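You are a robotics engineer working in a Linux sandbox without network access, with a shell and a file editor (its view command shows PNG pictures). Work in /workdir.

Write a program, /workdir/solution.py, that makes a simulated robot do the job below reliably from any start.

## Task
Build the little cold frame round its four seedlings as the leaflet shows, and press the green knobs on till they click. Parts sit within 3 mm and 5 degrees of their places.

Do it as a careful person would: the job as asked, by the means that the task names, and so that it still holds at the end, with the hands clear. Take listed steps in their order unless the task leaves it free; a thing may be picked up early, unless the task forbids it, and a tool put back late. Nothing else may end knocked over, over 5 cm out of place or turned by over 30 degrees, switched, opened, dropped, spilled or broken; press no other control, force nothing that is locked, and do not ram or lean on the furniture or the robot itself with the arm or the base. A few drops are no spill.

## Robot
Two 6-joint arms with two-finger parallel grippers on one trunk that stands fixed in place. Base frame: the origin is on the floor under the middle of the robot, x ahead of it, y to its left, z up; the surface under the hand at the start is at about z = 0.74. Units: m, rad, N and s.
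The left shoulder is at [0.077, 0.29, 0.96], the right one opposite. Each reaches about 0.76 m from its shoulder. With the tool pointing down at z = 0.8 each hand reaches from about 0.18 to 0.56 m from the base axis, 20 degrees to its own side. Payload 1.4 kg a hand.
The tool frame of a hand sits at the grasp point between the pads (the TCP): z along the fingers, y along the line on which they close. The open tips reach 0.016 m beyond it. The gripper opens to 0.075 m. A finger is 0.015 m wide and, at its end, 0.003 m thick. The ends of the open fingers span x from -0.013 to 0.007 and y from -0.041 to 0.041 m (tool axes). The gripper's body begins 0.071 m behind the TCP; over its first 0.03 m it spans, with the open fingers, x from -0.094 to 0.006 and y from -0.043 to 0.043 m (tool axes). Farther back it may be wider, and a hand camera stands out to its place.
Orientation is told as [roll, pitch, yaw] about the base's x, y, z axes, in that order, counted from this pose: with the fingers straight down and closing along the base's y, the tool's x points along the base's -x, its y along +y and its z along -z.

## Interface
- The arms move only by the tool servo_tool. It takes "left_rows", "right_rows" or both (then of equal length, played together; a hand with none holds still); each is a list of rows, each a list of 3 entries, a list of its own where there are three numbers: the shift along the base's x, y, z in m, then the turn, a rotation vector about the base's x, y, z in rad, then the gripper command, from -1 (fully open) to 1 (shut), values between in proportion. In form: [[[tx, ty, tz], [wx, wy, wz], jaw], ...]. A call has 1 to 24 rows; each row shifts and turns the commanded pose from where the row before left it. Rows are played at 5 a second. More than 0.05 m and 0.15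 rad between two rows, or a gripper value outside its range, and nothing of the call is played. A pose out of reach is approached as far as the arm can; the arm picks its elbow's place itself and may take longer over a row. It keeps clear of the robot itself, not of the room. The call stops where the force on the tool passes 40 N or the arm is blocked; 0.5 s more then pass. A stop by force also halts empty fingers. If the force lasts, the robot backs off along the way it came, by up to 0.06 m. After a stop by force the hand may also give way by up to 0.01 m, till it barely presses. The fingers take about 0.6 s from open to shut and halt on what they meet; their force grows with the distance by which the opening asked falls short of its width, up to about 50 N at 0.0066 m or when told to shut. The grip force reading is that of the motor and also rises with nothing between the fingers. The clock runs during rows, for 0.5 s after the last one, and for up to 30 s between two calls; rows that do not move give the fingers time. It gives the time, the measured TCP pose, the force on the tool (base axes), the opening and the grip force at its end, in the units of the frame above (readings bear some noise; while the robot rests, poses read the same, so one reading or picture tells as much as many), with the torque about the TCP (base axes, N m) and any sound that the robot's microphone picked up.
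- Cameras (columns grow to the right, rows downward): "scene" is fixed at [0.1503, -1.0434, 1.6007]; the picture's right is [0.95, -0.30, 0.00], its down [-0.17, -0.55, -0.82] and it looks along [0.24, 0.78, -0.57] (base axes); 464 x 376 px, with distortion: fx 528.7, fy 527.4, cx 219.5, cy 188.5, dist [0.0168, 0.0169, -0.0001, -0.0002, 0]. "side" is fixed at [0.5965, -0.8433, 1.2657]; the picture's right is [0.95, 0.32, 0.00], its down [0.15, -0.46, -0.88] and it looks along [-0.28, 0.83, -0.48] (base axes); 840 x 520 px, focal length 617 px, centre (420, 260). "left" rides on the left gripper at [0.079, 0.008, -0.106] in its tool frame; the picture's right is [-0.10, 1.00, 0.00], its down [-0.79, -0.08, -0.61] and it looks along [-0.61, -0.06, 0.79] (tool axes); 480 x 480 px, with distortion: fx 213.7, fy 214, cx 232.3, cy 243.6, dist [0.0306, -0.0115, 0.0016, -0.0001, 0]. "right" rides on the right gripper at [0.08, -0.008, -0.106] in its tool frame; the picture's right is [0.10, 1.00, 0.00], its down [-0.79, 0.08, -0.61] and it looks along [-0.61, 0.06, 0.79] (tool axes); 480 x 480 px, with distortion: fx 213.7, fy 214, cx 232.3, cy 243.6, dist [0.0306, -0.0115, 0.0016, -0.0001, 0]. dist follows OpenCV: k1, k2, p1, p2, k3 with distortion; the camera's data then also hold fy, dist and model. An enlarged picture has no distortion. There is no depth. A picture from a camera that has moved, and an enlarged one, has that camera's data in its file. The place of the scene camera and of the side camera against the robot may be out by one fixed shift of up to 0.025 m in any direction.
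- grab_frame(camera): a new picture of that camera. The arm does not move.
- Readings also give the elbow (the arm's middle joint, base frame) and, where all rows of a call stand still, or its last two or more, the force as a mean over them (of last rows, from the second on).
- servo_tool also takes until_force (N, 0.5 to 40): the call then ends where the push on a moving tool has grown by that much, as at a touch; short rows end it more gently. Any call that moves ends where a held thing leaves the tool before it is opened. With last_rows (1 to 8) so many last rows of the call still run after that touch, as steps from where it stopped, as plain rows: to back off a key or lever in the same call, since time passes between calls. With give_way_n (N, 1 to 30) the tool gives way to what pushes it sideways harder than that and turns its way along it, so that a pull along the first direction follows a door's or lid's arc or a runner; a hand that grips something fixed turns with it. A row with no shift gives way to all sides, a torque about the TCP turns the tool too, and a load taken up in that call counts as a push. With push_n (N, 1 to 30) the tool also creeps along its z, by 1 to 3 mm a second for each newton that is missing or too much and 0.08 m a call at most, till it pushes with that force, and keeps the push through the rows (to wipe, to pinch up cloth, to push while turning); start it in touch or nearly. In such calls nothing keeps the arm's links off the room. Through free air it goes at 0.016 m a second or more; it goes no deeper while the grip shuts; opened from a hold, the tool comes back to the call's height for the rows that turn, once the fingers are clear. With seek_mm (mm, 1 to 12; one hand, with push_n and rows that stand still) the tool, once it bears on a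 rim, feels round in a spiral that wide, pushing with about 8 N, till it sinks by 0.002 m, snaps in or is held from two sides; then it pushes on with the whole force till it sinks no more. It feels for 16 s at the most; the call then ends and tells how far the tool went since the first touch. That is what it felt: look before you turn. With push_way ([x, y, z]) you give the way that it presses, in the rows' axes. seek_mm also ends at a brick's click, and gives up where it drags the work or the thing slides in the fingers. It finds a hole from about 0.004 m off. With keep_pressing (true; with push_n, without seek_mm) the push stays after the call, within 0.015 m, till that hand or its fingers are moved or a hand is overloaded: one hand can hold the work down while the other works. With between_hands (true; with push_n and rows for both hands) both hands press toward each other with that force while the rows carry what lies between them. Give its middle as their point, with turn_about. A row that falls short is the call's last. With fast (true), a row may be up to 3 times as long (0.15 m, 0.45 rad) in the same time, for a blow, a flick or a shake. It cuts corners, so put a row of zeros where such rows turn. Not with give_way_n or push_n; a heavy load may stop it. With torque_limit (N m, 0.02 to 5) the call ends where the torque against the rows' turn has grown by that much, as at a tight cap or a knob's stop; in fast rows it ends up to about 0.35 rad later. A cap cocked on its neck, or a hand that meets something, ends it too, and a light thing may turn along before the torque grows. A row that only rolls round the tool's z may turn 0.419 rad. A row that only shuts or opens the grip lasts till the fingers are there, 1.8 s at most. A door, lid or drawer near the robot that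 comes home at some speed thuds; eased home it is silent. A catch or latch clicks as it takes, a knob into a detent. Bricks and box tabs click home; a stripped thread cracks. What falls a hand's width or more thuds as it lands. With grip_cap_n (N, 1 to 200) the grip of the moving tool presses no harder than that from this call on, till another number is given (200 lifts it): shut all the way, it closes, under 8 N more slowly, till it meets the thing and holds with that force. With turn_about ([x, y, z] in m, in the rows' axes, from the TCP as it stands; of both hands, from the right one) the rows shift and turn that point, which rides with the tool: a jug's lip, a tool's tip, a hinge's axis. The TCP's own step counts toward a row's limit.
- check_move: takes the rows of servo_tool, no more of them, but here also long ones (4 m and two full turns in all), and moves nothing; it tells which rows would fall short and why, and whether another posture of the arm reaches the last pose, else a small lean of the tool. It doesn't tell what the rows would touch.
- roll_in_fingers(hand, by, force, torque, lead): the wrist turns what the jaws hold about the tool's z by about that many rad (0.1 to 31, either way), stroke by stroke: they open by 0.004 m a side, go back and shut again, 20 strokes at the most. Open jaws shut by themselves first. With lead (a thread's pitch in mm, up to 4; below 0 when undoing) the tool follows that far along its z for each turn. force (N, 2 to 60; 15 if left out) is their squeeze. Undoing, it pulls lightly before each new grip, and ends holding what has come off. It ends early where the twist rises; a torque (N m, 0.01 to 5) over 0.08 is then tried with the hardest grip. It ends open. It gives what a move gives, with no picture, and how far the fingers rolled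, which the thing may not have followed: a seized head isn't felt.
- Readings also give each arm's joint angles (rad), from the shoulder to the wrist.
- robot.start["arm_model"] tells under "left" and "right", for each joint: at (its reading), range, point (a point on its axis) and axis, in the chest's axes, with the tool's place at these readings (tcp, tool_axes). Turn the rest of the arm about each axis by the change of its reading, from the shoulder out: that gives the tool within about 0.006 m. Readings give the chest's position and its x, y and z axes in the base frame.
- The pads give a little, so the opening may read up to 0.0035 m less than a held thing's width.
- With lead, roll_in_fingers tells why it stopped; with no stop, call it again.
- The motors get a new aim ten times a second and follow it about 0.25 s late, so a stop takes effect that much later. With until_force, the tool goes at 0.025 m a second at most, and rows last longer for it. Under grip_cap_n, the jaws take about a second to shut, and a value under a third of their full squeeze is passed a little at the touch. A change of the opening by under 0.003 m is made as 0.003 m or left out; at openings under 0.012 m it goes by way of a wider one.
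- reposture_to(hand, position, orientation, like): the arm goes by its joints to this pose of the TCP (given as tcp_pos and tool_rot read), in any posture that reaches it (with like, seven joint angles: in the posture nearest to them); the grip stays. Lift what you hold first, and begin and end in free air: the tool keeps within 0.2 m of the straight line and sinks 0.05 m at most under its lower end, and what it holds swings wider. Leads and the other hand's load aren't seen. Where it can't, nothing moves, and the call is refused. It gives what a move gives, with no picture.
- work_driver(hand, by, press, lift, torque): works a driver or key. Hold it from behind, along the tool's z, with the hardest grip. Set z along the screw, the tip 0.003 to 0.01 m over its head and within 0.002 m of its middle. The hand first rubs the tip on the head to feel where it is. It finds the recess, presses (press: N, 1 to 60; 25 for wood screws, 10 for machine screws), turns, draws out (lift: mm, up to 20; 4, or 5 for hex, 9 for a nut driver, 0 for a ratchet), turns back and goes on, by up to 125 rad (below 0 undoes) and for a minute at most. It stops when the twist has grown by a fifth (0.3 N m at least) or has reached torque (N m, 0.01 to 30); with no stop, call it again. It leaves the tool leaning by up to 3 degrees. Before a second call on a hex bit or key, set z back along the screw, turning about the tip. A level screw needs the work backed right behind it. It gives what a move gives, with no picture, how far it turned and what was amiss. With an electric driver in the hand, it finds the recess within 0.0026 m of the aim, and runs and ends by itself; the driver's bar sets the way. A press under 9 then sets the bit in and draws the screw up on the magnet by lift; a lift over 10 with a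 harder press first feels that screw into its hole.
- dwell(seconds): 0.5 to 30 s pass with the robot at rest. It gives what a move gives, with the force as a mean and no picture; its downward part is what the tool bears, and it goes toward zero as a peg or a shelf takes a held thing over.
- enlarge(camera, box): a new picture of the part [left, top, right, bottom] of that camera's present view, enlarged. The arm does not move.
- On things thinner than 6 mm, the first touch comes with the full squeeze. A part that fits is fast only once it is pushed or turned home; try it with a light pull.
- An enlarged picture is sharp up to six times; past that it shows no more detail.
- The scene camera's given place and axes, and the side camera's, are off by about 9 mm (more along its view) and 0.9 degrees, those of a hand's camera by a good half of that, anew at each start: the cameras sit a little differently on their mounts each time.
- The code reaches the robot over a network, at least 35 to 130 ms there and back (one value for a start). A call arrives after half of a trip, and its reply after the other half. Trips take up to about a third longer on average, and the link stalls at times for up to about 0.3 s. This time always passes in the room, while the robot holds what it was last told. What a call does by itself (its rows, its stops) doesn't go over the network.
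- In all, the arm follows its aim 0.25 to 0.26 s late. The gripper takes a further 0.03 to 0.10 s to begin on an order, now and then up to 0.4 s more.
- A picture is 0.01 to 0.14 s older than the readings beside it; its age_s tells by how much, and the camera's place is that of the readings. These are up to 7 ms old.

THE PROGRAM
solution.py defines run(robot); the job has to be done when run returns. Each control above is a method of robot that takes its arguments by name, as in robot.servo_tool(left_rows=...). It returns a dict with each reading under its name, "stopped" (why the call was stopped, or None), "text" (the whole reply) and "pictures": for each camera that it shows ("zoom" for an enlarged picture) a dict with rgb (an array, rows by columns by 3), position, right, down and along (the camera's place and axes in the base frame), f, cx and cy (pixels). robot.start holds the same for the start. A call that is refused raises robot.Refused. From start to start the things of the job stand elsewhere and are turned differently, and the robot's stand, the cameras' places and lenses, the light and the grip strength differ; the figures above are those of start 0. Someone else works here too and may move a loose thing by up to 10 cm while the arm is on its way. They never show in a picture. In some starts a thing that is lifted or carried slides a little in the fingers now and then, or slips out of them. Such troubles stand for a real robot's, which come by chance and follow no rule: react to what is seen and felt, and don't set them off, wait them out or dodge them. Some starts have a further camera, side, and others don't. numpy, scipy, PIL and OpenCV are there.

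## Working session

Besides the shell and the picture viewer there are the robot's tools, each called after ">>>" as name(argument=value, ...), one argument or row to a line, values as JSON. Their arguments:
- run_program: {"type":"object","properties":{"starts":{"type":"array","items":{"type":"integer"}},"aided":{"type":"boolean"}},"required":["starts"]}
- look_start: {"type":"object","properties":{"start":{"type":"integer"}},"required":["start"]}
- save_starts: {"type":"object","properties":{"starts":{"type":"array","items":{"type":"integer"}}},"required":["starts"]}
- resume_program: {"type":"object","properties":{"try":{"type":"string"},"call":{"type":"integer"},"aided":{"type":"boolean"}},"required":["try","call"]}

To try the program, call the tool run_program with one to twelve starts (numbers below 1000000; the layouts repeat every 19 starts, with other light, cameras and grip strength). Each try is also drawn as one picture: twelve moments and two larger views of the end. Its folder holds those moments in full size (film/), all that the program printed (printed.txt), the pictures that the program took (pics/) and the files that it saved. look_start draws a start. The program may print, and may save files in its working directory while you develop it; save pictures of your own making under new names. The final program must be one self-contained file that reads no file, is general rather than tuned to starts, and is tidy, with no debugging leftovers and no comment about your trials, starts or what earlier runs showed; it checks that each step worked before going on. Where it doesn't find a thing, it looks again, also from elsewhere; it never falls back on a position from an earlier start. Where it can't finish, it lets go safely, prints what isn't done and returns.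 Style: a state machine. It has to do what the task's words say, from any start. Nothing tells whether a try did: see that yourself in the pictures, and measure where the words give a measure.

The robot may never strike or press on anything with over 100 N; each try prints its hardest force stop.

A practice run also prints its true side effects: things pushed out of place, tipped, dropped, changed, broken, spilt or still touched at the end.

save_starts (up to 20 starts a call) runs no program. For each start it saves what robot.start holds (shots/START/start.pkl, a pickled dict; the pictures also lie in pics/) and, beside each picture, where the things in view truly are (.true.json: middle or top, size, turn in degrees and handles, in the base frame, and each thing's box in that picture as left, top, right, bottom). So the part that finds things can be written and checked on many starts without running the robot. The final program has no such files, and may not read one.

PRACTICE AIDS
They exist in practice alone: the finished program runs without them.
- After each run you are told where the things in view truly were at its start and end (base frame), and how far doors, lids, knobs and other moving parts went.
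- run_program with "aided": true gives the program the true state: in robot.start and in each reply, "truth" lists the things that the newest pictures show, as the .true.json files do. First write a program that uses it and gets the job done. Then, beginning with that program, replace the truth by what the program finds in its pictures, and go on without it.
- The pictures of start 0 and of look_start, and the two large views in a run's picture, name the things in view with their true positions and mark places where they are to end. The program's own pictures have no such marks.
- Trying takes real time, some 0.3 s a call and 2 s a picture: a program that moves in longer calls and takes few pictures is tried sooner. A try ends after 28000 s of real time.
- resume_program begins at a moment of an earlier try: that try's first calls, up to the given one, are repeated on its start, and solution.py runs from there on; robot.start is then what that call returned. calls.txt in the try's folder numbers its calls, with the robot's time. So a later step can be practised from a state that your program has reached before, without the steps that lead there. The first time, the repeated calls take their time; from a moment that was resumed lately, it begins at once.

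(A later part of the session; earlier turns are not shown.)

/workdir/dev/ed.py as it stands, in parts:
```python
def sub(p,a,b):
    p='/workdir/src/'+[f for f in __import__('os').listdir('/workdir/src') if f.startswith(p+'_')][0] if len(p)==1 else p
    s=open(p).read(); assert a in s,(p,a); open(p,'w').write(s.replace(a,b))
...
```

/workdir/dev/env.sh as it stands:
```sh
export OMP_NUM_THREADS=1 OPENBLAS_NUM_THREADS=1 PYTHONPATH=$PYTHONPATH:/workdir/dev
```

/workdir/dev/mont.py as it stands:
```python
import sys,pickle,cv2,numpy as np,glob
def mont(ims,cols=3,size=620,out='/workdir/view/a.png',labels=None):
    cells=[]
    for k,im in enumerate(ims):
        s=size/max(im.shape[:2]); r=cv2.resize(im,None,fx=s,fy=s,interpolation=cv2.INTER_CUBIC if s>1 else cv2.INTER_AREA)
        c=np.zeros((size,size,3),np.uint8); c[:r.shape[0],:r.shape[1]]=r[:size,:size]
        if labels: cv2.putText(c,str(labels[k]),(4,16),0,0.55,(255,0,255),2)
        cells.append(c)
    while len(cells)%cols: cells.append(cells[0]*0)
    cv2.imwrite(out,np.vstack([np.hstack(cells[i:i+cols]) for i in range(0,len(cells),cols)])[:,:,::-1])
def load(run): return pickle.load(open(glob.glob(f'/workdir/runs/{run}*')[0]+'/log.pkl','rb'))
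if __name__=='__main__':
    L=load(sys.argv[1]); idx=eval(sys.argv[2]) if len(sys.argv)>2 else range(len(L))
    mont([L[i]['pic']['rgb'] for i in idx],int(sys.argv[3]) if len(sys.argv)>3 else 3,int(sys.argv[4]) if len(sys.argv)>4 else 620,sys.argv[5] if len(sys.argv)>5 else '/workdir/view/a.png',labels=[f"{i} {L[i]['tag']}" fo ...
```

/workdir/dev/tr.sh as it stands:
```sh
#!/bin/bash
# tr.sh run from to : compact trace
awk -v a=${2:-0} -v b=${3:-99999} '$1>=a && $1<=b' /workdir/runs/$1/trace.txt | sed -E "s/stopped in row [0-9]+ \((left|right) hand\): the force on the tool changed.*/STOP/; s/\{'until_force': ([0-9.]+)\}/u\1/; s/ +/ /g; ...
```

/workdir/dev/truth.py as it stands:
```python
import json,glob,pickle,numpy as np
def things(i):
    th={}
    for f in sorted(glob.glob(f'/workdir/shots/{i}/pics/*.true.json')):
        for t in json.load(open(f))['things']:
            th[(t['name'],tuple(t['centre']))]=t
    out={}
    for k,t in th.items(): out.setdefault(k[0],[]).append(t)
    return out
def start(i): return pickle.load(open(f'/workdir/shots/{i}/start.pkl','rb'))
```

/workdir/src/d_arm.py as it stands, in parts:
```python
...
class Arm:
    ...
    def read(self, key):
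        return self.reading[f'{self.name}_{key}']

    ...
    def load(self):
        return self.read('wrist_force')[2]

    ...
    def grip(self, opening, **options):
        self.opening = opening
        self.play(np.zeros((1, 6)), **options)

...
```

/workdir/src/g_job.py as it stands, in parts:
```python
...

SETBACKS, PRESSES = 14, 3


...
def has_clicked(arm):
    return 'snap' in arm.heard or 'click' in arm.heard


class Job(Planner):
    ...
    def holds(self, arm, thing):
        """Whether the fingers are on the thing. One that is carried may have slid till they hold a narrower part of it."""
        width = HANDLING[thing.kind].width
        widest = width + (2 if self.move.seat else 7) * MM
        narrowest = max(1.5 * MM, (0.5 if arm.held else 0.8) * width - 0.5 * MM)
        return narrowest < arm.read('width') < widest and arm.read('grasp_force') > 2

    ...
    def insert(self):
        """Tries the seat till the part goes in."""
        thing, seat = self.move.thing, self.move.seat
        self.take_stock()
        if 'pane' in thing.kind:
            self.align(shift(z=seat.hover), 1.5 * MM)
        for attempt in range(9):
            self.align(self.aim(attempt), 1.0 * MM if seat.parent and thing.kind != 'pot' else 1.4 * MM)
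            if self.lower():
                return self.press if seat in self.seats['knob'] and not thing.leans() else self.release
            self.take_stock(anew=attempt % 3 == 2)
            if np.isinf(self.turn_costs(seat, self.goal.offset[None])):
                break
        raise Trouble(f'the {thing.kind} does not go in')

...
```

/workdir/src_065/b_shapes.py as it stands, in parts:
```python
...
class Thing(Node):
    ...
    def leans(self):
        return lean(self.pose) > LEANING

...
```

```bash
cd /workdir/dev; . ./env.sh; W=200 bash tr.sh 066_start171 736 760 | head -30; python - <<'EOF'
from util import *
j=load('/workdir/runs/066_start181/snaps/953.pkl')[2]
print({k:v for k,v in j.arms[0].reading.items() if k.startswith('left') or k=='text'})
EOF
```

```text
736 l 1 rows u10 at [354.2, 155.8, 904.4] F [-0.6, 0.6, 0.7] w 20.0 g 50.6 
738 fit 199 measure knob [0.5 0.87 0. 0.75 0.9 0.78 0.73 0. ] frame 0.0/0.1 hand 1.1/0.2 hand 0.1/0.1 knob 0.2/2.6
738 off [ 0.08 0.48 14.95] [-1.49 -1.74 -0.02] miss 0.5
739 l 1 rows u8 at [353.6, 154.5, 895.0] F [0.0, 0.7, 0.7] w 20.6 g 51.1 
740 l 1 rows u8 at [355.2, 153.2, 890.1] F [-1.6, 0.5, -1.4] w 20.3 g 49.6 STOP
742 fit 200 measure knob [0.4 0.86 0. 0.74 0.93 0.75 0.71 0. ] frame 1.5/0.0 hand 0.2/0.2 hand 1.1/0.3 knob 0.8/1.8
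742 off [ 1.14 -0.62 0.95] [-5.09 -6.22 -0.08] miss 1.3
742 STATE release
743 l 1 rows {} at [354.9, 153.2, 890.2] F [-1.2, 0.5, -0.7] w 28.4 g 0.0 
744 STATE verify
746 fit 201 measure knob [0.57 0.79 0.36 0.7 0.94 0.78 0.6 0. ] frame 0.7/0.1 hand 0.7/0.2 hand 1.5/0.3 knob 0.7/0.7
746 off [ 0.4 -0.48 0.28] [ 0.65 -0.18 -0. ] miss 0.6
746 STATE choose mem 569
746 STATE grasp left knob [355.57 147.43 870.41] to [355. 148. 870.] tilt 20
749 fit 202 sight knob [0.66 0.85 0. 0.17 0. 0. 0. 0. ] frame 1.0/0.0 hand 0.6/0.4 knob 0.5/0.7
750 l 4 rows u12 at [349.2, 150.6, 892.3] F [0.7, 0.1, -0.3] w 38.6 g 0.1 
751 l 1 rows u12 at [350.3, 152.6, 891.7] F [1.4, 0.6, 0.6] w 38.6 g 0.1 
752 l 1 rows u12 at [351.1, 154.2, 891.7] F [-0.1, 0.0, 0.6] w 38.6 g 0.0 
753 l 1 rows u12 at [351.1, 154.3, 891.6] F [-0.7, 0.3, -0.5] w 38.6 g 0.1 
754 fit 203 sight knob [0.6 0.7 0. 0. 0. 0. 0. 0. ] frame 0.6/0.1 hand 1.0/0.6 knob 0.5/0.2
755 l 1 rows u12 at [351.8, 154.9, 891.4] F [-0.6, 0.7, 0.3] w 38.6 g 0.0 
756 l 1 rows u12 at [353.9, 153.7, 892.0] F [-1.0, 0.5, -0.5] w 38.6 g 0.1 
757 l 1 rows u12 at [353.8, 153.2, 892.1] F [0.4, 0.0, 1.4] w 38.6 g 0.1 
758 fit 204 sight knob [0.65 0.69 0. 0. 0. 0. 0. 0. ] frame 0.4/0.0 hand 0.8/0.5 knob 0.3/0.2
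759 l 1 rows {'grip_cap_n': 200} at [354.0, 153.6, 892.1] F [-1.7, 0.1, -0.4] w 19.7 g 49.7 
759 STATE press
760 l 3 rows {} at [353.4, 153.8, 891.5] F [-0.2, -0.3, 8.1] w 19.7 g 50.1 
{'text': "clock: 1113.0\nleft_tcp_pos: [0.3827, -0.1369, 0.8258]\nleft_tool_rot: [-0.012, -0.562, -0.599]\nleft_wrist_force: [-0.9, 1.1, -0.4]\nleft_ft_torque: [-0.04, 0.0, 0.0]\nleft_width: 0.0198\nleft_grasp_force: 0.4\nleft_joint angles: [0.965, 0.846, 0.0, 1.293, 0.466, 1.752, 0.312]\nleft_elbow: [0.1839, 0.121, 1.1351]\nright_tcp_pos: [0.2871, -0.454, 1.0577]\nright_tool_rot: [-0.166, -0.209, 0.086]\nright_wrist_force: [0.1, 0.2, -0.8]\nright_ft_torque: [-0.02, 0.0, -0.01]\nright_width: 0.0281\nright_grasp_force: 0.0\nright_joint angles: [-0.494, -0.056, 0.0, 1.566, 1.367, 1.595, -0.565]\nright_elbow: [0.0649, -0.3019, 1.2241]\nleft joints allow a turn about the tool's z of: [2.443, -1.745]\nchest position: [-0.0002, -0.0002, 0.9603]\nchest axes: [[1.0, 0.0, 0.0], [0.0, 1.0, 0.0], [0.0, 0.0, 1.0]]", 'left_tcp_pos': [0.3827, -0.1369, 0.8258], 'left_tool_rot': [-0.012, -0.562, -0.599], 'left_wrist_force': [-0.9, 1.1, -0.4], 'left_ft_torque': [-0.04, 0.0, 0.0], 'left_width': 0.0198, 'left_grasp_force': 0.4, 'left_joint angles': [0.965, 0.846, 0.0, 1.293, 0.466, 1.752, 0.312], 'left_elbow': [0.1839, 0.121, 1.1351], "left joints allow a turn about the tool's z of": [2.443, -1.745]}
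```

```bash
cd /workdir/dev; . ./env.sh; cat > e1.py <<'EOF'
from ed import *
sub('g','''        """Whether the fingers are on the thing. One that is carried may have slid till they hold a narrower part of it."""
''','''        """Whether the fingers, once at rest, are on the thing. One that is carried may have slid till they hold a narrower part of it."""
        if arm.read('grasp_force') < SLACK_GRIP:
            arm.grip(arm.opening)
''')
sub('g',"arm.read('grasp_force') > 2","arm.read('grasp_force') >= SLACK_GRIP")
sub('g',"SETBACKS, PRESSES = 14, 3\n","SETBACKS, PRESSES, SLACK_GRIP = 14, 3, 2.0\n")
sub('g',"""                return self.press if seat in self.seats['knob'] and not thing.leans() else self.release
""","""                return self.press if seat in self.seats['knob'] and (has_clicked(arm) or not thing.leans()) else self.release
""")
EOF
python e1.py; python build.py; cat ../src/a_geometry.py ../src/b_shapes.py
```

```text
2372 lines
import collections
import itertools

import cv2
import numpy as np
from scipy.optimize import least_squares
from scipy.sparse.csgraph import dijkstra
from scipy.spatial import ConvexHull
from scipy.spatial.transform import Rotation

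# ----------------------------------------------------------------------------
# Poses: 4 x 4 matrices, single or stacked. Lengths are in metres.
# ----------------------------------------------------------------------------

MM = 0.001
DEG = np.pi / 180
TABLE = 0.74


def shift(x=0.0, y=0.0, z=0.0):
    offset = np.stack(np.broadcast_arrays(x, y, z), -1)
    pose = np.tile(np.eye(4), offset.shape[:-1] + (1, 1))
    pose[..., :3, 3] = offset
    return pose


def turn(axis, angle):
    i, j = {'x': (1, 2), 'y': (2, 0), 'z': (0, 1)}[axis]
    pose = np.tile(np.eye(4), np.shape(angle) + (1, 1))
    pose[..., i, i] = pose[..., j, j] = np.cos(angle)
    pose[..., j, i] = np.sin(angle)
    pose[..., i, j] = -np.sin(angle)
    return pose


def twist(step):
    """The pose that six numbers give: a shift and a rotation vector."""
    step = np.array(step, float)
    pose = shift(step[..., 0], step[..., 1], step[..., 2])
    pose[..., :3, :3] = Rotation.from_rotvec(step[..., 3:]).as_matrix()
    return pose


def untwist(pose):
    return np.concatenate([pose[..., :3, 3], Rotation.from_matrix(pose[..., :3, :3]).as_rotvec()], -1)


def inverse(pose):
    return np.linalg.inv(pose)


def carry(pose, points):
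    return points @ np.swapaxes(pose[..., :3, :3], -1, -2) + pose[..., None, :3, 3]


def step_between(start, end):
    """Shift and rotation vector, both in the world's axes, from one pose to another."""
    step = untwist(end @ inverse(start))
    step[..., :3] = end[..., :3, 3] - start[..., :3, 3]
    return step


def stepped(pose, step):
    moved = twist(step)
    moved[..., :3, :3] = moved[..., :3, :3] @ pose[..., :3, :3]
    moved[..., :3, 3] += pose[..., :3, 3]
    return moved


def norm(vectors):
    return np.linalg.norm(vectors, axis=-1)


def unit(vectors):
    return vectors / (norm(vectors)[..., None] + 1e-12)


def heading(pose):
    return np.arctan2(pose[..., 1, 0], pose[..., 0, 0])


def lean(pose):
    return np.arccos(np.clip(pose[..., 2, 2], -1, 1))


def upright(pose, height):
    return shift(pose[0, 3], pose[1, 3], height) @ turn('z', heading(pose))


def grid(*axes):
    return np.array(list(itertools.product(*axes)), float)


def either_way(*sizes):
    return [0, *sizes, *np.negative(sizes)]
from a_geometry import *

# ----------------------------------------------------------------------------
# Shapes. They are written down in millimetres.
# ----------------------------------------------------------------------------

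ANY, PINE, PALE, GREEN, BLACK = (0, 0, 0), (1, 1, 0), (0, 0, 1), (-1, 0, 0), (-1, -1, -1)


def block(x, y, z):
    """Corners of a box; each argument is a half size or a range."""
    return grid(*[(-a, a) if np.isscalar(a) else a for a in (x, y, z)])


def ring(radius, z, x=0.0, y=0.0, count=12):
    angle = np.arange(count) * 2 * np.pi / count
    return np.stack([x + radius * np.cos(angle), y + radius * np.sin(angle), z + 0 * angle], 1)


def drum(*profile, x=0.0, count=12):
    return np.vstack([ring(radius, z, x, count=count) for z, radius in profile])


def oblong(half_x, half_y, z, x=0.0, y=0.0):
    return np.array([(x + a * half_x, y + b * half_y, z) for a, b in ((-1, -1), (1, -1), (1, 1), (-1, 1))])


def line(start, end, tint=ANY, spacing=4.0):
    """Edge samples: place, direction, and the colour that grows toward the left of the edge."""
    start, end = np.array(start, float), np.array(end, float)
    length = norm(end - start)
    count = max(1, round(length / spacing))
    along = 0.5 + ((np.arange(count) + 0.5) / count - 0.5) * max(0.0, 1 - 1 / length)
    places = (start + along[:, None] * (end - start)) * MM
    return np.hstack([places, np.tile(np.r_[unit(end - start), tint], (count, 1))])


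def outline(corners, tint=ANY, spacing=4.0):
    return np.vstack([line(a, b, tint, spacing) for a, b in zip(corners, np.roll(corners, -1, 0))])


def circle(radius, z, x=0.0, y=0.0, tint=ANY, count=24):
    along = np.cross((0, 0, 1), ring(1, 0, count=count))
    return np.hstack([ring(radius, z, x, y, count) * MM, along, np.tile(tint, (count, 1))])


def uprights(corners, height, spacing=4.0):
    return np.vstack([line(corner, corner + np.array([0, 0, height]), ANY, spacing) for corner in corners])


def skin(corners, spacing):
    """Points spread over the surface of a convex solid."""
    points = []
    for triangle in corners[ConvexHull(corners).simplices]:
        count = int(norm(triangle - np.roll(triangle, 1, 0)).max() / spacing * 1.5) + 1
        shares = grid(range(count + 1), range(count + 1))
        shares = shares[shares.sum(1) <= count] / count
        points.append(triangle[0] + shares @ (triangle[1:] - triangle[0]))
    points = np.vstack([corners] + points)
    kept = np.unique(np.round(points / spacing), axis=0, return_index=True)[1]
    return points[np.union1d(kept, np.arange(len(corners)))]


class Shape:
    """Convex solids for collisions and shadows, edges for fitting, colour marks for searching.

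    cones: (z0, r0, z1, r1) and heads: (profile, tint), both round the z axis, give edges that depend on the eye.
    marks: (colour map, weight, points); symmetry: the turn that leaves the look unchanged, 0 for any.
    """

    def __init__(self, solids, edges=(), cones=(), heads=(), marks=(), symmetry=np.pi, spacing=10.0):
        self.solids = [np.array(corners, float) * MM for corners in solids]
        faces = [np.unique(ConvexHull(corners).equations.round(6), axis=0) for corners in self.solids]
        self.planes = np.stack([np.resize(f, (max(map(len, faces)), 4)) for f in faces])
        self.skin = np.vstack([skin(corners, spacing * MM) for corners in self.solids])
        self.centre = (self.skin.min(0) + self.skin.max(0)) / 2
        self.radius = norm(self.skin - self.centre).max()
        self.edges = np.vstack([np.zeros((0, 9)), *edges])
        self.cones = np.array(cones) * MM
        self.heads = [(drum(*profile, count=36), tint) for profile, tint in heads]
        self.marks = [(name, weight, np.array(points, float) * MM) for name, weight, points in marks]
        self.symmetry, self.opaque = symmetry, self

    def edges_from(self, eye):
        edges = [self.edges]
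        for z0, r0, z1, r1 in self.cones:
            share, side = grid(np.linspace(0.1, 0.9, max(3, int((z1 - z0) / 0.0025))), (-1, 1)).T
            z, radius, slope = z0 + share * (z1 - z0), r0 + share * (r1 - r0), (r0 - r1) / (z1 - z0)
            cosine = (radius + slope * (z - eye[2])) / (norm(eye[:2]) + 1e-6)
            angle = np.arctan2(eye[1], eye[0]) + side * np.arccos(cosine.clip(-1, 1))
            places = np.stack([radius * np.cos(angle), radius * np.sin(angle), z], 1)
            along = unit(np.cross(np.stack([np.cos(angle), np.sin(angle), slope + 0 * z], 1), places - eye))
            edges.append(np.hstack([places, along, 0 * along])[abs(cosine) < 0.95])
        for points, tint in self.heads:
            rays = points * MM - eye
            forward = unit(rays.mean(0))
            across = unit(np.cross(forward, (0.01, 0.02, 1)))
            rim = points[ConvexHull(rays @ np.c_[np.cross(forward, across), across] / (rays @ forward)[:, None]).vertices]
            edges.append(outline(rim, tint, 1.8))
        return np.vstack(edges)

    def distance(self, points):
        """Distance of points in the shape's frame from it; too small off the corners, below 0 inside."""
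        return (self.planes[..., :3] @ points.T + self.planes[..., 3:]).max(1).min(0)

    def hides(self, points, eye, margin):
        """Which points the shape, grown by the margin, hides from the eye."""
        normals, offsets = self.planes[..., :3], self.planes[..., 3] - margin
        height = np.einsum('nk,spk->nsp', points, normals) + offsets
        rate = normals @ eye + offsets - height
        crossing = -height / np.where(rate == 0, 1e-12, rate)
        enter = np.where(rate < 0, crossing, 0).max(-1).clip(0, None)
        leave = np.where(rate >= 0, crossing, 1).min(-1).clip(None, 1)
        return (enter < leave).any(-1)


CORNERS = [(95, 65), (-95, 65), (-95, -65), (95, -65)]
WELLS = [(42, 30), (-42, 30), (-42, -30), (42, -30)]
POST_HOLES = [-84, -28, 28, 84]
PANE_SLOTS = [-60, -20, 20, 60]
BOARD, POST_HEIGHT, PEG_TOP, TENON, FRAME_HEIGHT, PANE_HEIGHT = 22.0, 92.0, 119.0, 15.0, 16.0, 91.0
WELL_DEPTH, SLOT_FLOOR, SLOT_TOP, LEDGE = 10.0, 6.0, 24.0, 10.3


def border(half_x, half_y, z):
    return outline(oblong(half_x, half_y, z), spacing=25)[:, :3] / MM


def base_shape():
    """The origin is in the middle of the top face."""
    edges = [outline(oblong(115, 85, 0), PINE)]
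    edges += [outline(oblong(7.3, 7.3, 0, x, y)[::-1], PINE, 2.5) for x, y in CORNERS]
    edges += [circle(19.4, 0, x, y) for x, y in WELLS]
    marks = [('pine', 1, border(105, 75, 0)), ('pine', -1, border(130, 100, 0))]
    return Shape([block(115, 85, (-BOARD, 0))], edges, marks=marks, spacing=15)


def pot_shape():
    edges = [circle(23, 46, count=36), circle(20.9, 46, count=36), circle(17, 0, count=36)]
    marks = [('leaf', 1, ring(4, 62, count=4)), ('dark', 0.5, ring(12, 41, count=6)), ('dark', 0.3, ring(8, 14, count=4))]
    solids = [drum((0, 17), (46, 23)), drum((52, 3), (62, 17), (72, 10))]
    return Shape(solids, edges, cones=[(0, 17, 46, 23)], marks=marks, symmetry=0, spacing=8)


def post_shape():
    """The origin is at the shoulder; the grooves face +x and +y."""
    section = np.array([(-11, -11), (11, -11), (11, -2.65), (6, -2.65), (6, 2.65), (11, 2.65), (11, 11),
                        (2.65, 11), (2.65, 6), (-2.65, 6), (-2.65, 11), (-11, 11)])
    foot = np.c_[section, np.zeros(12)]
    edges = [outline(foot + (0, 0, POST_HEIGHT), ANY, 2), uprights(foot[[0, 1, 2, 5, 6, 7, 10, 11]], POST_HEIGHT, 6)]
    edges += [line(foot[k], foot[(k + 1) % 12], ANY, 2) for k in (0, 1, 5, 6, 10, 11)]
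    edges += [outline(oblong(7, 7, 2 - TENON), ANY, 2), uprights(oblong(7, 7, 2 - TENON), TENON - 2, 2)]
    solids = [block(11, 11, (0, POST_HEIGHT)), block(7, 7, (2 - TENON, 0)),
              drum((POST_HEIGHT, 4), (PEG_TOP - 2, 4), (PEG_TOP, 2))]
    marks = [('pale', 1, grid([-6], [0], range(8, 92, 15))), ('pale', -0.6, grid([0], (-28, 28), range(8, 92, 25))),
             ('pale', -0.3, grid([0], [0], (-18, 112)))]
    return Shape(solids, edges, [(POST_HEIGHT, 4, PEG_TOP - 2, 4)], marks=marks, symmetry=2 * np.pi, spacing=7)


def pane_shape(length):
    """The origin is in the middle of the lower edge, which runs along x. Only the two strips and the ribs are opaque."""
    strips, ribs = [(3, 9), (83, 89)], np.linspace(-1, 1, round(length / 10)) * (length / 2 - 3)
    edges = [uprights(oblong(0.35, 1.7, 10, x), 72, 18) for x in ribs]
    for low, high in strips:
        for z in (low, high):
            corners = oblong(length / 2, 2.1, z)
            edges += [line(corners[k], corners[(k + 1) % 4], ANY, 1.2 if k % 2 else 6) for k in range(4)]
        edges.append(uprights(oblong(length / 2, 2.1, low), high - low, 2))
    shape = Shape([block(length / 2, 2.1, (0, PANE_HEIGHT))], edges, spacing=8)
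    shape.opaque = Shape([block(length / 2, 2.1, strip) for strip in strips]
                         + [block((x - 0.35, x + 0.35), 1.7, (9, 83)) for x in ribs])
    return shape


def frame_shape():
    edges = [outline(oblong(110, 80, FRAME_HEIGHT), PALE), outline(oblong(110, 80, 0), ANY, 6), uprights(oblong(110, 80, 0), FRAME_HEIGHT, 2)]
    edges += [circle(4.6, FRAME_HEIGHT, x, y, BLACK, 12) for x, y in CORNERS]
    edges += [outline(oblong(36.5, 52, FRAME_HEIGHT, x)) for x in (-44.5, 44.5)]
    rails = [(110, (-80, -52)), (110, (52, 80)), ((-110, -81), 52), ((81, 110), 52), (8, 52)]
    solids = [block(x, y, (0, FRAME_HEIGHT)) for x, y in rails]
    solids += [block(x, y, (0, 10.3)) for x, y in [(81, (-52, -47)), (81, (47, 52)), ((-81, -76), 47), ((76, 81), 47), (13, 47)]]
    marks = [('pale', 1, np.vstack([border(100, 70, 16), grid([0], (-30, 0, 30), [16])])),
             ('pale', -0.5, border(126, 96, 8)), ('pale', -0.5, grid((-45, 45), (-20, 0, 20), [5]))]
    return Shape(solids, edges, marks=marks, spacing=12)


def knob_shape():
    head = [(9, 9), (12, 10.4), (16, 11), (20.3, 10), (24, 6.4), (25, 0.5)]
    marks = [('knob', 1, np.vstack([ring(4, 16, count=4), [(0, 0, 8)]])), ('knob', -1, ring(24, 14, count=8))]
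    return Shape([drum((0, 9), (9, 9)), drum(*head)], [circle(9, 0, count=36)], [(0, 9, 9, 9)], [(head, GREEN)], marks, symmetry=0, spacing=6)


def lid_shape():
    head = [(17.3, 5), (18.5, 8), (20.5, 9.8), (26.5, 10), (29.5, 8.5), (31.5, 4)]
    edges = [outline(oblong(35.5, 51, 4), ANY, 4), outline(oblong(29.2, 44.7, 4), ANY, 4), circle(4.7, 4)]
    marks = [('pale', 1, border(31, 46.5, 4)), ('pale', -0.7, border(44, 60, 2)), ('pale', -0.3, [(0, 0, 26)])]
    solids = [block(35.5, 51, (0, 4)), drum((4, 4.7), (17.3, 4.7)), drum(*head)]
    return Shape(solids, edges, [(4, 4.7, 16.3, 4.7)], [(head, ANY)], marks)


def post_rack_shape():
    """The posts stand in a row along y."""
    edges = [outline(oblong(28, 110, BOARD)), outline(oblong(28, 110, 0), BLACK)]
    marks = [('pale', 1, grid([0], POST_HOLES, (45, 75, 105))), ('dark', 0.7, border(21, 103, BOARD)),
             ('pale', -0.3, grid([0], (-120, -56, 0, 56, 120), [105]))]
    return Shape([block(28, 110, (0, BOARD))], edges, marks=marks, spacing=15)


def pane_rack_shape():
    """The slots run along x; the long panes stand toward +y."""
    edges = [outline(oblong(55, 75, SLOT_TOP)), outline(oblong(55, 75, 0), BLACK), uprights(oblong(55, 75, 0), SLOT_TOP)]
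    edges += [line((-55, y + side, SLOT_TOP), (55, y + side, SLOT_TOP), ANY, 8) for y in PANE_SLOTS for side in (-2.65, 2.65)]
    panes = np.vstack([grid(np.linspace(-1, 1, 4) * (80 if y > 0 else 50), [y], (30, 90)) for y in PANE_SLOTS])
    marks = [('pale', 1, panes), ('pale', -0.7, np.vstack([border(105, 85, 90), grid((-80, 80), [-55], (30, 90))])),
             ('dark', 0.3, border(50, 70, 12))]
    return Shape([block(55, 75, (0, SLOT_TOP))], edges, marks=marks, symmetry=2 * np.pi, spacing=15)


def leaflet_shape():
    """The origin is in the middle of the lower edge; the sheet leans back toward +x."""
    def on_sheet(points):
        return carry(turn('y', -60 * DEG), np.array(points, float))

    sheet = on_sheet(oblong(148, 208, 0, x=148))
    marks = [('pale', 1, on_sheet(grid((20, 60, 130), (-195, -100, 0, 100, 195), [0]))),
             ('pale', -0.5, grid((-25, -10), (-180, -90, 0, 90, 180), [0])),
             ('pale', -0.3, on_sheet(grid((10, 30), (-235, 235), [0])))]
    return Shape([np.vstack([sheet, oblong(90, 208, 0, x=90)])], [outline(sheet, ANY, 10)], marks=marks,
                 symmetry=2 * np.pi, spacing=60)


SHAPES = {'base': base_shape(), 'pot': pot_shape(), 'post': post_shape(), 'long pane': pane_shape(177),
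          'short pane': pane_shape(117), 'frame': frame_shape(), 'knob': knob_shape(), 'lid': lid_shape(),
          'post rack': post_rack_shape(), 'pane rack': pane_rack_shape(), 'leaflet': leaflet_shape()}


def resting(kind, tilt):
    """The part leaning by so many degrees, with its middle over the origin and its lowest point at height 0."""
    pose, shape = turn('y', tilt * DEG), SHAPES[kind]
    return shift(*-carry(pose, shape.centre[None])[0, :2], -carry(pose, shape.skin)[:, 2].min()) @ pose


# The ways in which a kind of part can rest on the table. A knob stays on any side of its round head.
STANDING, LEANING = np.eye(4), 8 * DEG
RESTS = {'pot': [STANDING, resting('pot', 82.6)], 'post': [resting('post', 90), resting('post', 0)], 'frame': [STANDING], 'lid': [STANDING],
         'knob': [STANDING] + [resting('knob', tilt) for tilt in (83, 110, 140, 170)]}


class Node:
    """Has a pose, and may ride on a parent node at an offset."""

    def __init__(self, offset, parent=None):
        self.offset, self.parent = offset, parent

    @property
    def pose(self):
        return self.offset if self.parent is None else self.parent.pose @ self.offset

    def ride(self, parent):
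        self.offset, self.parent = self.pose if parent is None else inverse(parent.pose) @ self.pose, parent

    def rides_on(self, node):
        return self is node or (self.parent is not None and self.parent.rides_on(node))


class Thing(Node):
    def __init__(self, kind, offset, parent=None, shape=None):
        super().__init__(offset, parent)
        self.kind, self.shape = kind, shape or SHAPES[kind]

    def middle(self):
        return carry(self.pose, self.shape.centre[None])[0]

    def mark(self):
        """The middle of its first colour mark."""
        return carry(self.pose, self.shape.marks[0][2]).mean(0)

    def leans(self):
        return lean(self.pose) > LEANING

    def corners(self):
        return carry(self.pose, np.vstack(self.shape.solids))

    def hides(self, points, eye):
        inward = inverse(self.pose)
        return self.shape.opaque.hides(carry(inward, points), carry(inward, eye[None])[0], 0.5 * MM)


def clearance(movers, things, table=True, enough=0.04):
    """For each of the movers' stacked poses the least distance from the table and the things, exact up to enough."""
    least, boxes = enough, [(thing, thing.corners().min(0) - enough, thing.corners().max(0) + enough) for thing in things]
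    for mover in movers:
        poses = mover.pose.reshape(-1, 4, 4)
        points = poses[:, :3, :3] @ mover.shape.skin.T + poses[:, :3, 3:]
        lows, highs = points.min(2), points.max(2)
        least = np.minimum(least, lows[:, 2] - TABLE * table)
        for thing, low, high in boxes:
            close = np.flatnonzero(((highs > low) & (lows < high)).all(1))
            if len(close):
                rows, columns = np.nonzero(((points[close] > low[:, None]) & (points[close] < high[:, None])).all(1))
                inside = carry(inverse(thing.pose), points[close[rows], :, columns])
                np.minimum.at(least, close[rows], thing.shape.distance(inside))
    return least
```

View /workdir/runs/066_start171/film.png

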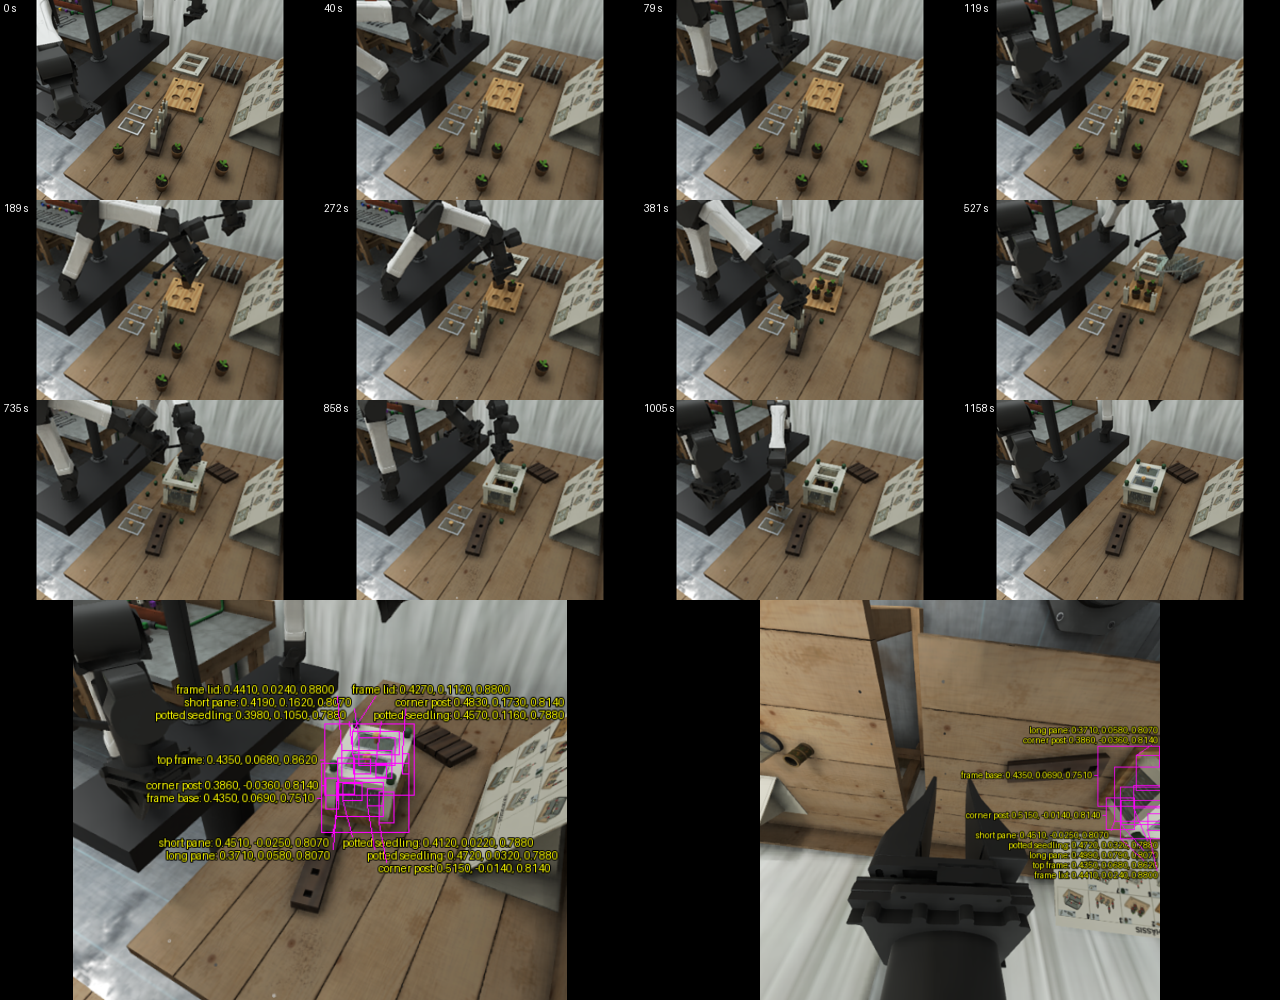

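```bash
cd /workdir; cat src/c_vision.py; head -c 600 runs/066_start171/printed.txt; ls runs/066_start171/film
```

```text
from b_shapes import *

# ----------------------------------------------------------------------------
# Vision: a colour search finds things, an edge fit measures them.
# ----------------------------------------------------------------------------

WORK_AREA = (0.18, 0.84), (-0.6, 0.68)
CELL = 4 * MM
GREENS = ('pot', 'knob')


def camera_pose(picture):
    pose = shift(*picture['position'])
    pose[:3, :3] = Rotation.from_matrix(np.transpose([picture[k] for k in ('right', 'down', 'along')])).as_matrix()
    return pose


def project(picture, pose, points):
    """Pixels and depths of points in the world, for a camera at the pose."""
    seen = carry(inverse(pose), points)
    depth = np.maximum(seen[..., 2], 0.005)
    return seen[..., :2] / depth[..., None] * picture['f'] + (picture['cx'], picture['cy']), depth


def lookup(image, pixels):
    flat = pixels.reshape(len(pixels), -1, 2).astype(np.float32)
    values = cv2.remap(image, flat, None, cv2.INTER_LINEAR, borderMode=cv2.BORDER_REPLICATE)
    return values.reshape(pixels.shape[:-1] + image.shape[2:])


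def ramp(values, low, high):
    return np.clip((values - low) / (high - low), 0, 1)


class View(Node):
    """A picture, its camera's pose, and the part of it that the robot's solids (screens) leave clear."""

    def __init__(self, picture, mount, hand=None, screens=(), table_colour=None):
        super().__init__(mount, hand)
        self.picture, self.table_colour = picture, table_colour
        self.rgb = picture['rgb'].astype(np.float32)
        self.maps = None
        self.clear = np.zeros(self.rgb.shape[:2], np.float32)
        self.clear[3:-3, 3:-3] = 1
        for corners in screens:
            self.blank(self.clear, corners)
        self.clear = cv2.erode(self.clear, np.ones((5, 5), np.uint8))

    def project(self, points):
        return project(self.picture, self.pose, points)

    def blank(self, image, corners):
        pixels, depth = self.project(corners)
        if depth.max() > 0.02:
            cv2.fillConvexPoly(image, cv2.convexHull(pixels.astype(np.int32)), 0)

    def colours(self):
        """Warmth, greenness and brightness."""
        red, green, blue = np.moveaxis(np.log(cv2.GaussianBlur(self.rgb, (0, 0), 0.9) + 6), 2, 0)
        return np.dstack([red - blue, green - (red + blue) / 2, (red + green + blue) / 3])

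    def measure_table(self):
        pixels = self.project(grid(np.arange(0.25, 0.7, 0.01), np.arange(-0.45, 0.5, 0.01), [TABLE]))[0]
        colours = lookup(self.colours(), pixels)[lookup(self.clear, pixels) > 0.5]
        wood = colours[colours[:, 0] > np.percentile(colours[:, 0], 70) - 0.15]
        self.table_colour = np.median(wood, 0)

    def colour_map(self, name):
        if self.maps is None:
            warm, green, light = np.moveaxis(self.colours() - self.table_colour.astype(np.float32), 2, 0)
            cold, plant = ramp(warm, -0.1, -0.3), ramp(green, 0.13, 0.25)
            yellow = ramp(green + 0.08 * light.clip(0, None), 0.02, 0.055)
            self.maps = {'pale': cold * (1 - plant) * ramp(light, -0.8, -0.4), 'dark': ramp(light, -0.25, -0.6),
                         'pine': yellow * ramp(warm, -0.3, -0.12) * ramp(light, -0.4, -0.1) * (1 - plant),
                         'knob': plant * ramp(warm, -0.2, -0.4), 'leaf': plant * ramp(warm, -0.4, -0.2)}
        return self.maps[name]


def search(shape, views, level=TABLE, count=4, rest=STANDING):
    """Poses of rest at which the shape's colour marks match the views, the best first, with their scores."""
    marks = [(name, weight, carry(rest, points).round(3)) for name, weight, points in shape.marks]
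    pad = int(max(norm(points[:, :2]).max() for _, _, points in marks) / CELL) + 2
    xs, ys = [np.arange(low - pad * CELL, high + pad * CELL, CELL) for low, high in WORK_AREA]
    plane = np.dstack([*np.meshgrid(xs, ys, indexing='ij'), np.zeros((len(xs), len(ys)))])
    layers = {}
    for name, z in {(name, z) for name, _, points in marks for z in points[:, 2]}:
        total, weight = 0.0, 1e-3
        for view in views:
            pixels, depth = view.project(plane + (0, 0, level + z))
            trust = lookup(view.clear, pixels) * (0.4 / np.maximum(depth, 0.2)).astype(np.float32)
            total, weight = total + trust * lookup(view.colour_map(name), pixels), weight + trust
        layers[name, z] = total / weight
    yaws = np.arange(0, (shape.symmetry or DEG) if rest is STANDING else 2 * np.pi, 6 * DEG)
    scores = np.zeros((len(yaws), len(xs) - 2 * pad, len(ys) - 2 * pad), np.float32)
    for score, yaw in zip(scores, yaws):
        for name, weight, points in marks:
            for (i, j), z in zip(np.round(carry(turn('z', yaw), points)[:, :2] / CELL).astype(int) + pad, points[:, 2]):
                score += layers[name, z][i:i + score.shape[0], j:j + score.shape[1]] * (weight / len(points))
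    scores /= sum(weight for _, weight, _ in marks if weight > 0)
    found, apart = [], int(min(shape.radius, 0.04) / CELL) + 1
    for _ in range(count):
        k, i, j = np.unravel_index(scores.argmax(), scores.shape)
        found.append((shift(xs[i + pad], ys[j + pad], level) @ turn('z', yaws[k]) @ rest, float(scores[k, i, j])))
        scores[:, max(i - apart, 0):i + apart, max(j - apart, 0):j + apart] = -1
    return found


class Spots:
    """Small patches of a kind's first colour in several views, without those that known things explain."""

    SIZE, LEAST = block(0.018, 0.018, 0.014), 0.3

    def __init__(self, kind, views, known=()):
        self.views, self.maps = views, []
        for view in views:
            image = view.colour_map(SHAPES[kind].marks[0][0])
            sharp, soft = [cv2.GaussianBlur(image, (0, 0), size * view.picture['f']) for size in (0.018, 0.06)]
            self.maps.append((sharp - soft).clip(0, None) * view.clear)
        for thing in known:
            if thing.kind in (*GREENS, 'leaflet'):
                self.erase(thing.mark() + self.SIZE if thing.kind in GREENS else thing.corners())

    def erase(self, corners):
        for view, image in zip(self.views, self.maps):
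            view.blank(image, corners)

    def votes(self, points):
        return sum(lookup(image, view.project(points)[0]) for view, image in zip(self.views, self.maps))

    def take_best(self, ranges=(*WORK_AREA, (TABLE + 0.01, TABLE + 0.18))):
        """The place on which the views agree best, and their votes for it. Its patches don't count again."""
        places = np.stack(np.meshgrid(*[np.arange(low, high, 5 * MM) for low, high in ranges]), -1)
        votes = self.votes(places)
        best = places.reshape(-1, 3)[votes.argmax()]
        self.erase(best + self.SIZE)
        return best, votes.max()


def spread(x=0.0, y=0.0, z=0.0, roll=0.0, pitch=0.0, yaw=0.0, about=None):
    """How far a pose may be off (mm and degrees), along and about the axes of a frame in the thing."""
    sizes = np.array([x * MM, y * MM, z * MM, roll * DEG, pitch * DEG, yaw * DEG])
    axes, pivot = (np.eye(3), np.zeros(3)) if about is None else (about[:3, :3], about[:3, 3])
    columns = np.block([[axes, np.cross(pivot, axes.T).T], [np.zeros((3, 3)), axes]])
    return (columns * sizes)[:, sizes > 0]


def edges_toward(thing, eye):
    """The thing's edge samples that it doesn't hide from the eye itself."""
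    eye = carry(inverse(thing.pose), eye[None])[0]
    edges = thing.shape.edges_from(eye)
    return edges[~thing.shape.opaque.hides(edges[:, :3], eye, -0.25 * MM)]


def visible_edges(thing, view, others):
    """The thing's edge samples that nothing hides in the view."""
    eye = view.pose[:3, 3]
    edges = edges_toward(thing, eye)
    places = carry(thing.pose, edges[:, :3])
    shown = lookup(view.clear, view.project(places)[0]) > 0.5
    rays = unit(places - eye)
    for other in others:
        centre = other.middle() - eye
        near = shown & (norm(np.cross(rays, centre)) < other.shape.radius + 0.002)
        if other is not thing and near.any():
            shown[near] = ~other.hides(places[near] - 0.002 * rays[near], eye)
    return edges[shown]


class Probe:
    """The edges that a view shows across a thing's edge samples, and how a change of pose moves the samples."""

    def __init__(self, thing, view, edges):
        local = inverse(view.pose) @ thing.pose
        points, along = carry(local, edges[:, :3]), edges[:, 3:6] @ local[:3, :3].T
        depth, focal = np.maximum(points[:, 2:], 0.005), view.picture['f']
        flat = points[:, :2] / depth
        self.tangent = unit(along[:, :2] - flat * along[:, 2:])
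        self.normal = self.tangent[:, ::-1] * (1, -1)
        self.pixels = flat * focal + (view.picture['cx'], view.picture['cy'])
        self.pull = np.hstack([self.normal, -(self.normal * flat).sum(1, keepdims=True)]) * focal / depth
        self.thing, self.view, self.points, self.tints = thing, view, points, edges[:, 6:]

    def jacobian(self, node):
        local = inverse(node.pose) @ self.view.pose
        pull = self.pull @ local[:3, :3].T * (self.thing.rides_on(node) - self.view.rides_on(node))
        return np.hstack([pull, np.cross(carry(local, self.points), pull)])

    def scan(self, half):
        """Offsets (pixels) of the edges within half a width, and their strengths from 0 to 1."""
        offsets = np.arange(-half - 1, half + 1.01, 0.5)
        across = self.pixels[:, None] + offsets[:, None] * self.normal[:, None]
        profile = sum(lookup(self.view.rgb, across + k * self.tangent[:, None]) for k in (-1.5, -0.5, 0.5, 1.5)) / 4
        slope = profile[:, 2:] - profile[:, :-2]
        size = norm(slope) * (np.einsum('nkc,nc->nk', slope, self.tints) >= 0)
        size = cv2.GaussianBlur(size, (5, 1), 1.0)
        before, middle, after = size[:, :-2], size[:, 1:-1], size[:, 2:]
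        peak = (middle > before) & (middle >= after)
        exact = offsets[2:-2] + peak * 0.25 * (before - after) / np.minimum(before - 2 * middle + after, -1e-6)
        contrast = middle / (profile[:, 2:-2].mean(2) + 40)
        return exact, peak * ramp(contrast, 0.015, 0.1)


def attract(jacobian, trust, offsets, strengths, start, steps, widths):
    """Draws each of the trial steps toward the nearest edges. Gives the best one, and how well each sample lies on an edge."""
    rows, middle = np.arange(len(jacobian)), (offsets.shape[1] - 1) / 2
    pairs = (jacobian[:, :, None] * jacobian[:, None]).reshape(len(rows), -1)
    for width in widths:
        bell = np.exp(-0.5 * (np.arange(-int(6 * width), int(6 * width) + 1) / (2 * width)) ** 2)[None]
        pull, aim = [cv2.filter2D(table, -1, bell, borderType=cv2.BORDER_CONSTANT)
                     for table in (strengths.astype(float), strengths * offsets)]
        for _ in range(3):
            bins = np.round(2 * steps @ jacobian.T + middle).astype(int).clip(0, offsets.shape[1] - 1)
            support = pull[rows, bins].clip(1e-6, None)
            weights = support / (support + 0.3) * trust / (0.35 * width) ** 2
            normal = (weights @ pairs).reshape(len(steps), len(start), -1) + np.eye(len(start))
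            slope = (weights * aim[rows, bins] / support) @ jacobian - start
            steps = np.linalg.solve(normal, slope[..., None])[..., 0]
    best = (support.clip(0, 1) @ trust - 0.08 * norm(steps + start) ** 2).argmax()
    return steps[best], support[best].clip(0, 1)


def fit(freedoms, things, views, others=()):
    """Moves nodes within their freedoms till the things' edges match the views. Gives each thing's matching share."""
    owners = np.repeat(range(len(freedoms)), [freedom.shape[1] for freedom in freedoms.values()])
    amounts, random = np.zeros(len(owners)), np.random.default_rng(0)
    for boldness, count in ((1.0, 100), (0.2, 20), (0.0, 1)):
        seen = [(thing, view, visible_edges(thing, view, others)) for thing in things for view in views]
        probes = [Probe(*sighting) for sighting in seen if len(sighting[2]) >= 8]
        if not probes:
            return np.zeros(len(things))
        jacobian = np.block([[probe.jacobian(node) @ freedom for node, freedom in freedoms.items()] for probe in probes])
        sizes = np.array([len(probe.pixels) for probe in probes])
        doubt = min(boldness * np.percentile(norm(jacobian), 80), 25.0)
        offsets, strengths = [np.vstack(part) for part in zip(*[probe.scan(int(2.5 * doubt) + 4) for probe in probes])]
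        trust, step = np.repeat(20 / np.maximum(sizes, 60), sizes), 0 * amounts
        widths = np.geomspace(max(doubt / 4, 1.0), 1.0 if boldness else 0.7, 3)
        for owner in range(len(freedoms) if boldness else 1):
            steps = np.where(owners == owner, random.normal(0, 1.1 * boldness, (count, len(owners))), step)
            steps[0] = step
            step, support = attract(jacobian, trust, offsets, strengths, amounts, steps, widths)
        for owner, (node, freedom) in enumerate(freedoms.items()):
            node.offset = node.offset @ twist(freedom @ step[owners == owner])
        amounts += step
    sampled = np.repeat([things.index(probe.thing) for probe in probes], sizes)
    return np.bincount(sampled, support, len(things)) / np.bincount(sampled, None, len(things)).clip(40, None)


def best_fit(node, starts, freedoms, things, views, others, handicap=0.0):
    """Fits with the node at each of the offsets and keeps the best match. The first start has the handicap for it."""
    known, trials = {other: other.offset for other in [node, *freedoms]}, []
    for start in starts:
        for other, offset in {**known, node: start}.items():
            other.offset = offset
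        shares = fit(freedoms, things, views, others)
        moved = shares[[thing.rides_on(node) for thing in things]]
        trials.append((moved[0] + moved[1:].max(initial=0) - handicap * bool(trials), shares, [other.offset for other in known]))
    _, shares, offsets = max(trials, key=lambda trial: trial[0])
    for other, offset in zip(known, offsets):
        other.offset = offset
    return shares


def groove_signs(post, view, others):
    """For each side of the post: above 0 where the view shows a dark groove, below 0 where it shows none."""
    signs, eye = np.zeros(4), view.pose[:3, 3]
    for side, (spots, axis) in itertools.product(range(4), ((grid([11], [0], range(15, 90, 10)), 0),
                                                             (grid((8, 9, 10), [0], [POST_HEIGHT]), 2))):
        pose = post.pose @ turn('z', side * 90 * DEG)
        points = carry(pose, np.vstack([spots + (0, y, 0) for y in (0, -7, 7)]) * MM)
        rays, pixels = unit(eye - points), view.project(points)[0]
        shown = (rays @ pose[:3, axis] > 0.3) & (lookup(view.clear, pixels) > 0.5)
        for other in others:
            shown &= ~other.hides(points + 0.003 * rays, eye)
        shown = shown.reshape(3, -1).all(0)
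        middle, *flanks = np.log(lookup(view.rgb, pixels).sum(1) + 10).reshape(3, -1)
        if shown.sum() > 1:
            signs[side] += np.clip(np.median((np.min(flanks, 0) - middle)[shown]) / 0.3 - 1, -1, 1)
    return signs
77 grasp Setback: the knob is not where it should be.
875 carry Setback: the left arm was stopped on its way: stopped in row 6 (left hand): the held thing left the tool; the commanded pose is now the measured one.
Not done: a knob may be loose.
done {'pot': 4, 'post': 4, 'short pane': 2, 'long pane': 2, 'frame': 1, 'knob': 4, 'lid': 2} cpu 154 mem 569
00_0s.png
01_40s.png
02_79s.png
03_119s.png
04_189s.png
05_272s.png
06_381s.png
07_527s.png
08_735s.png
09_858s.png
10_1005s.png
11_1158s.png
```

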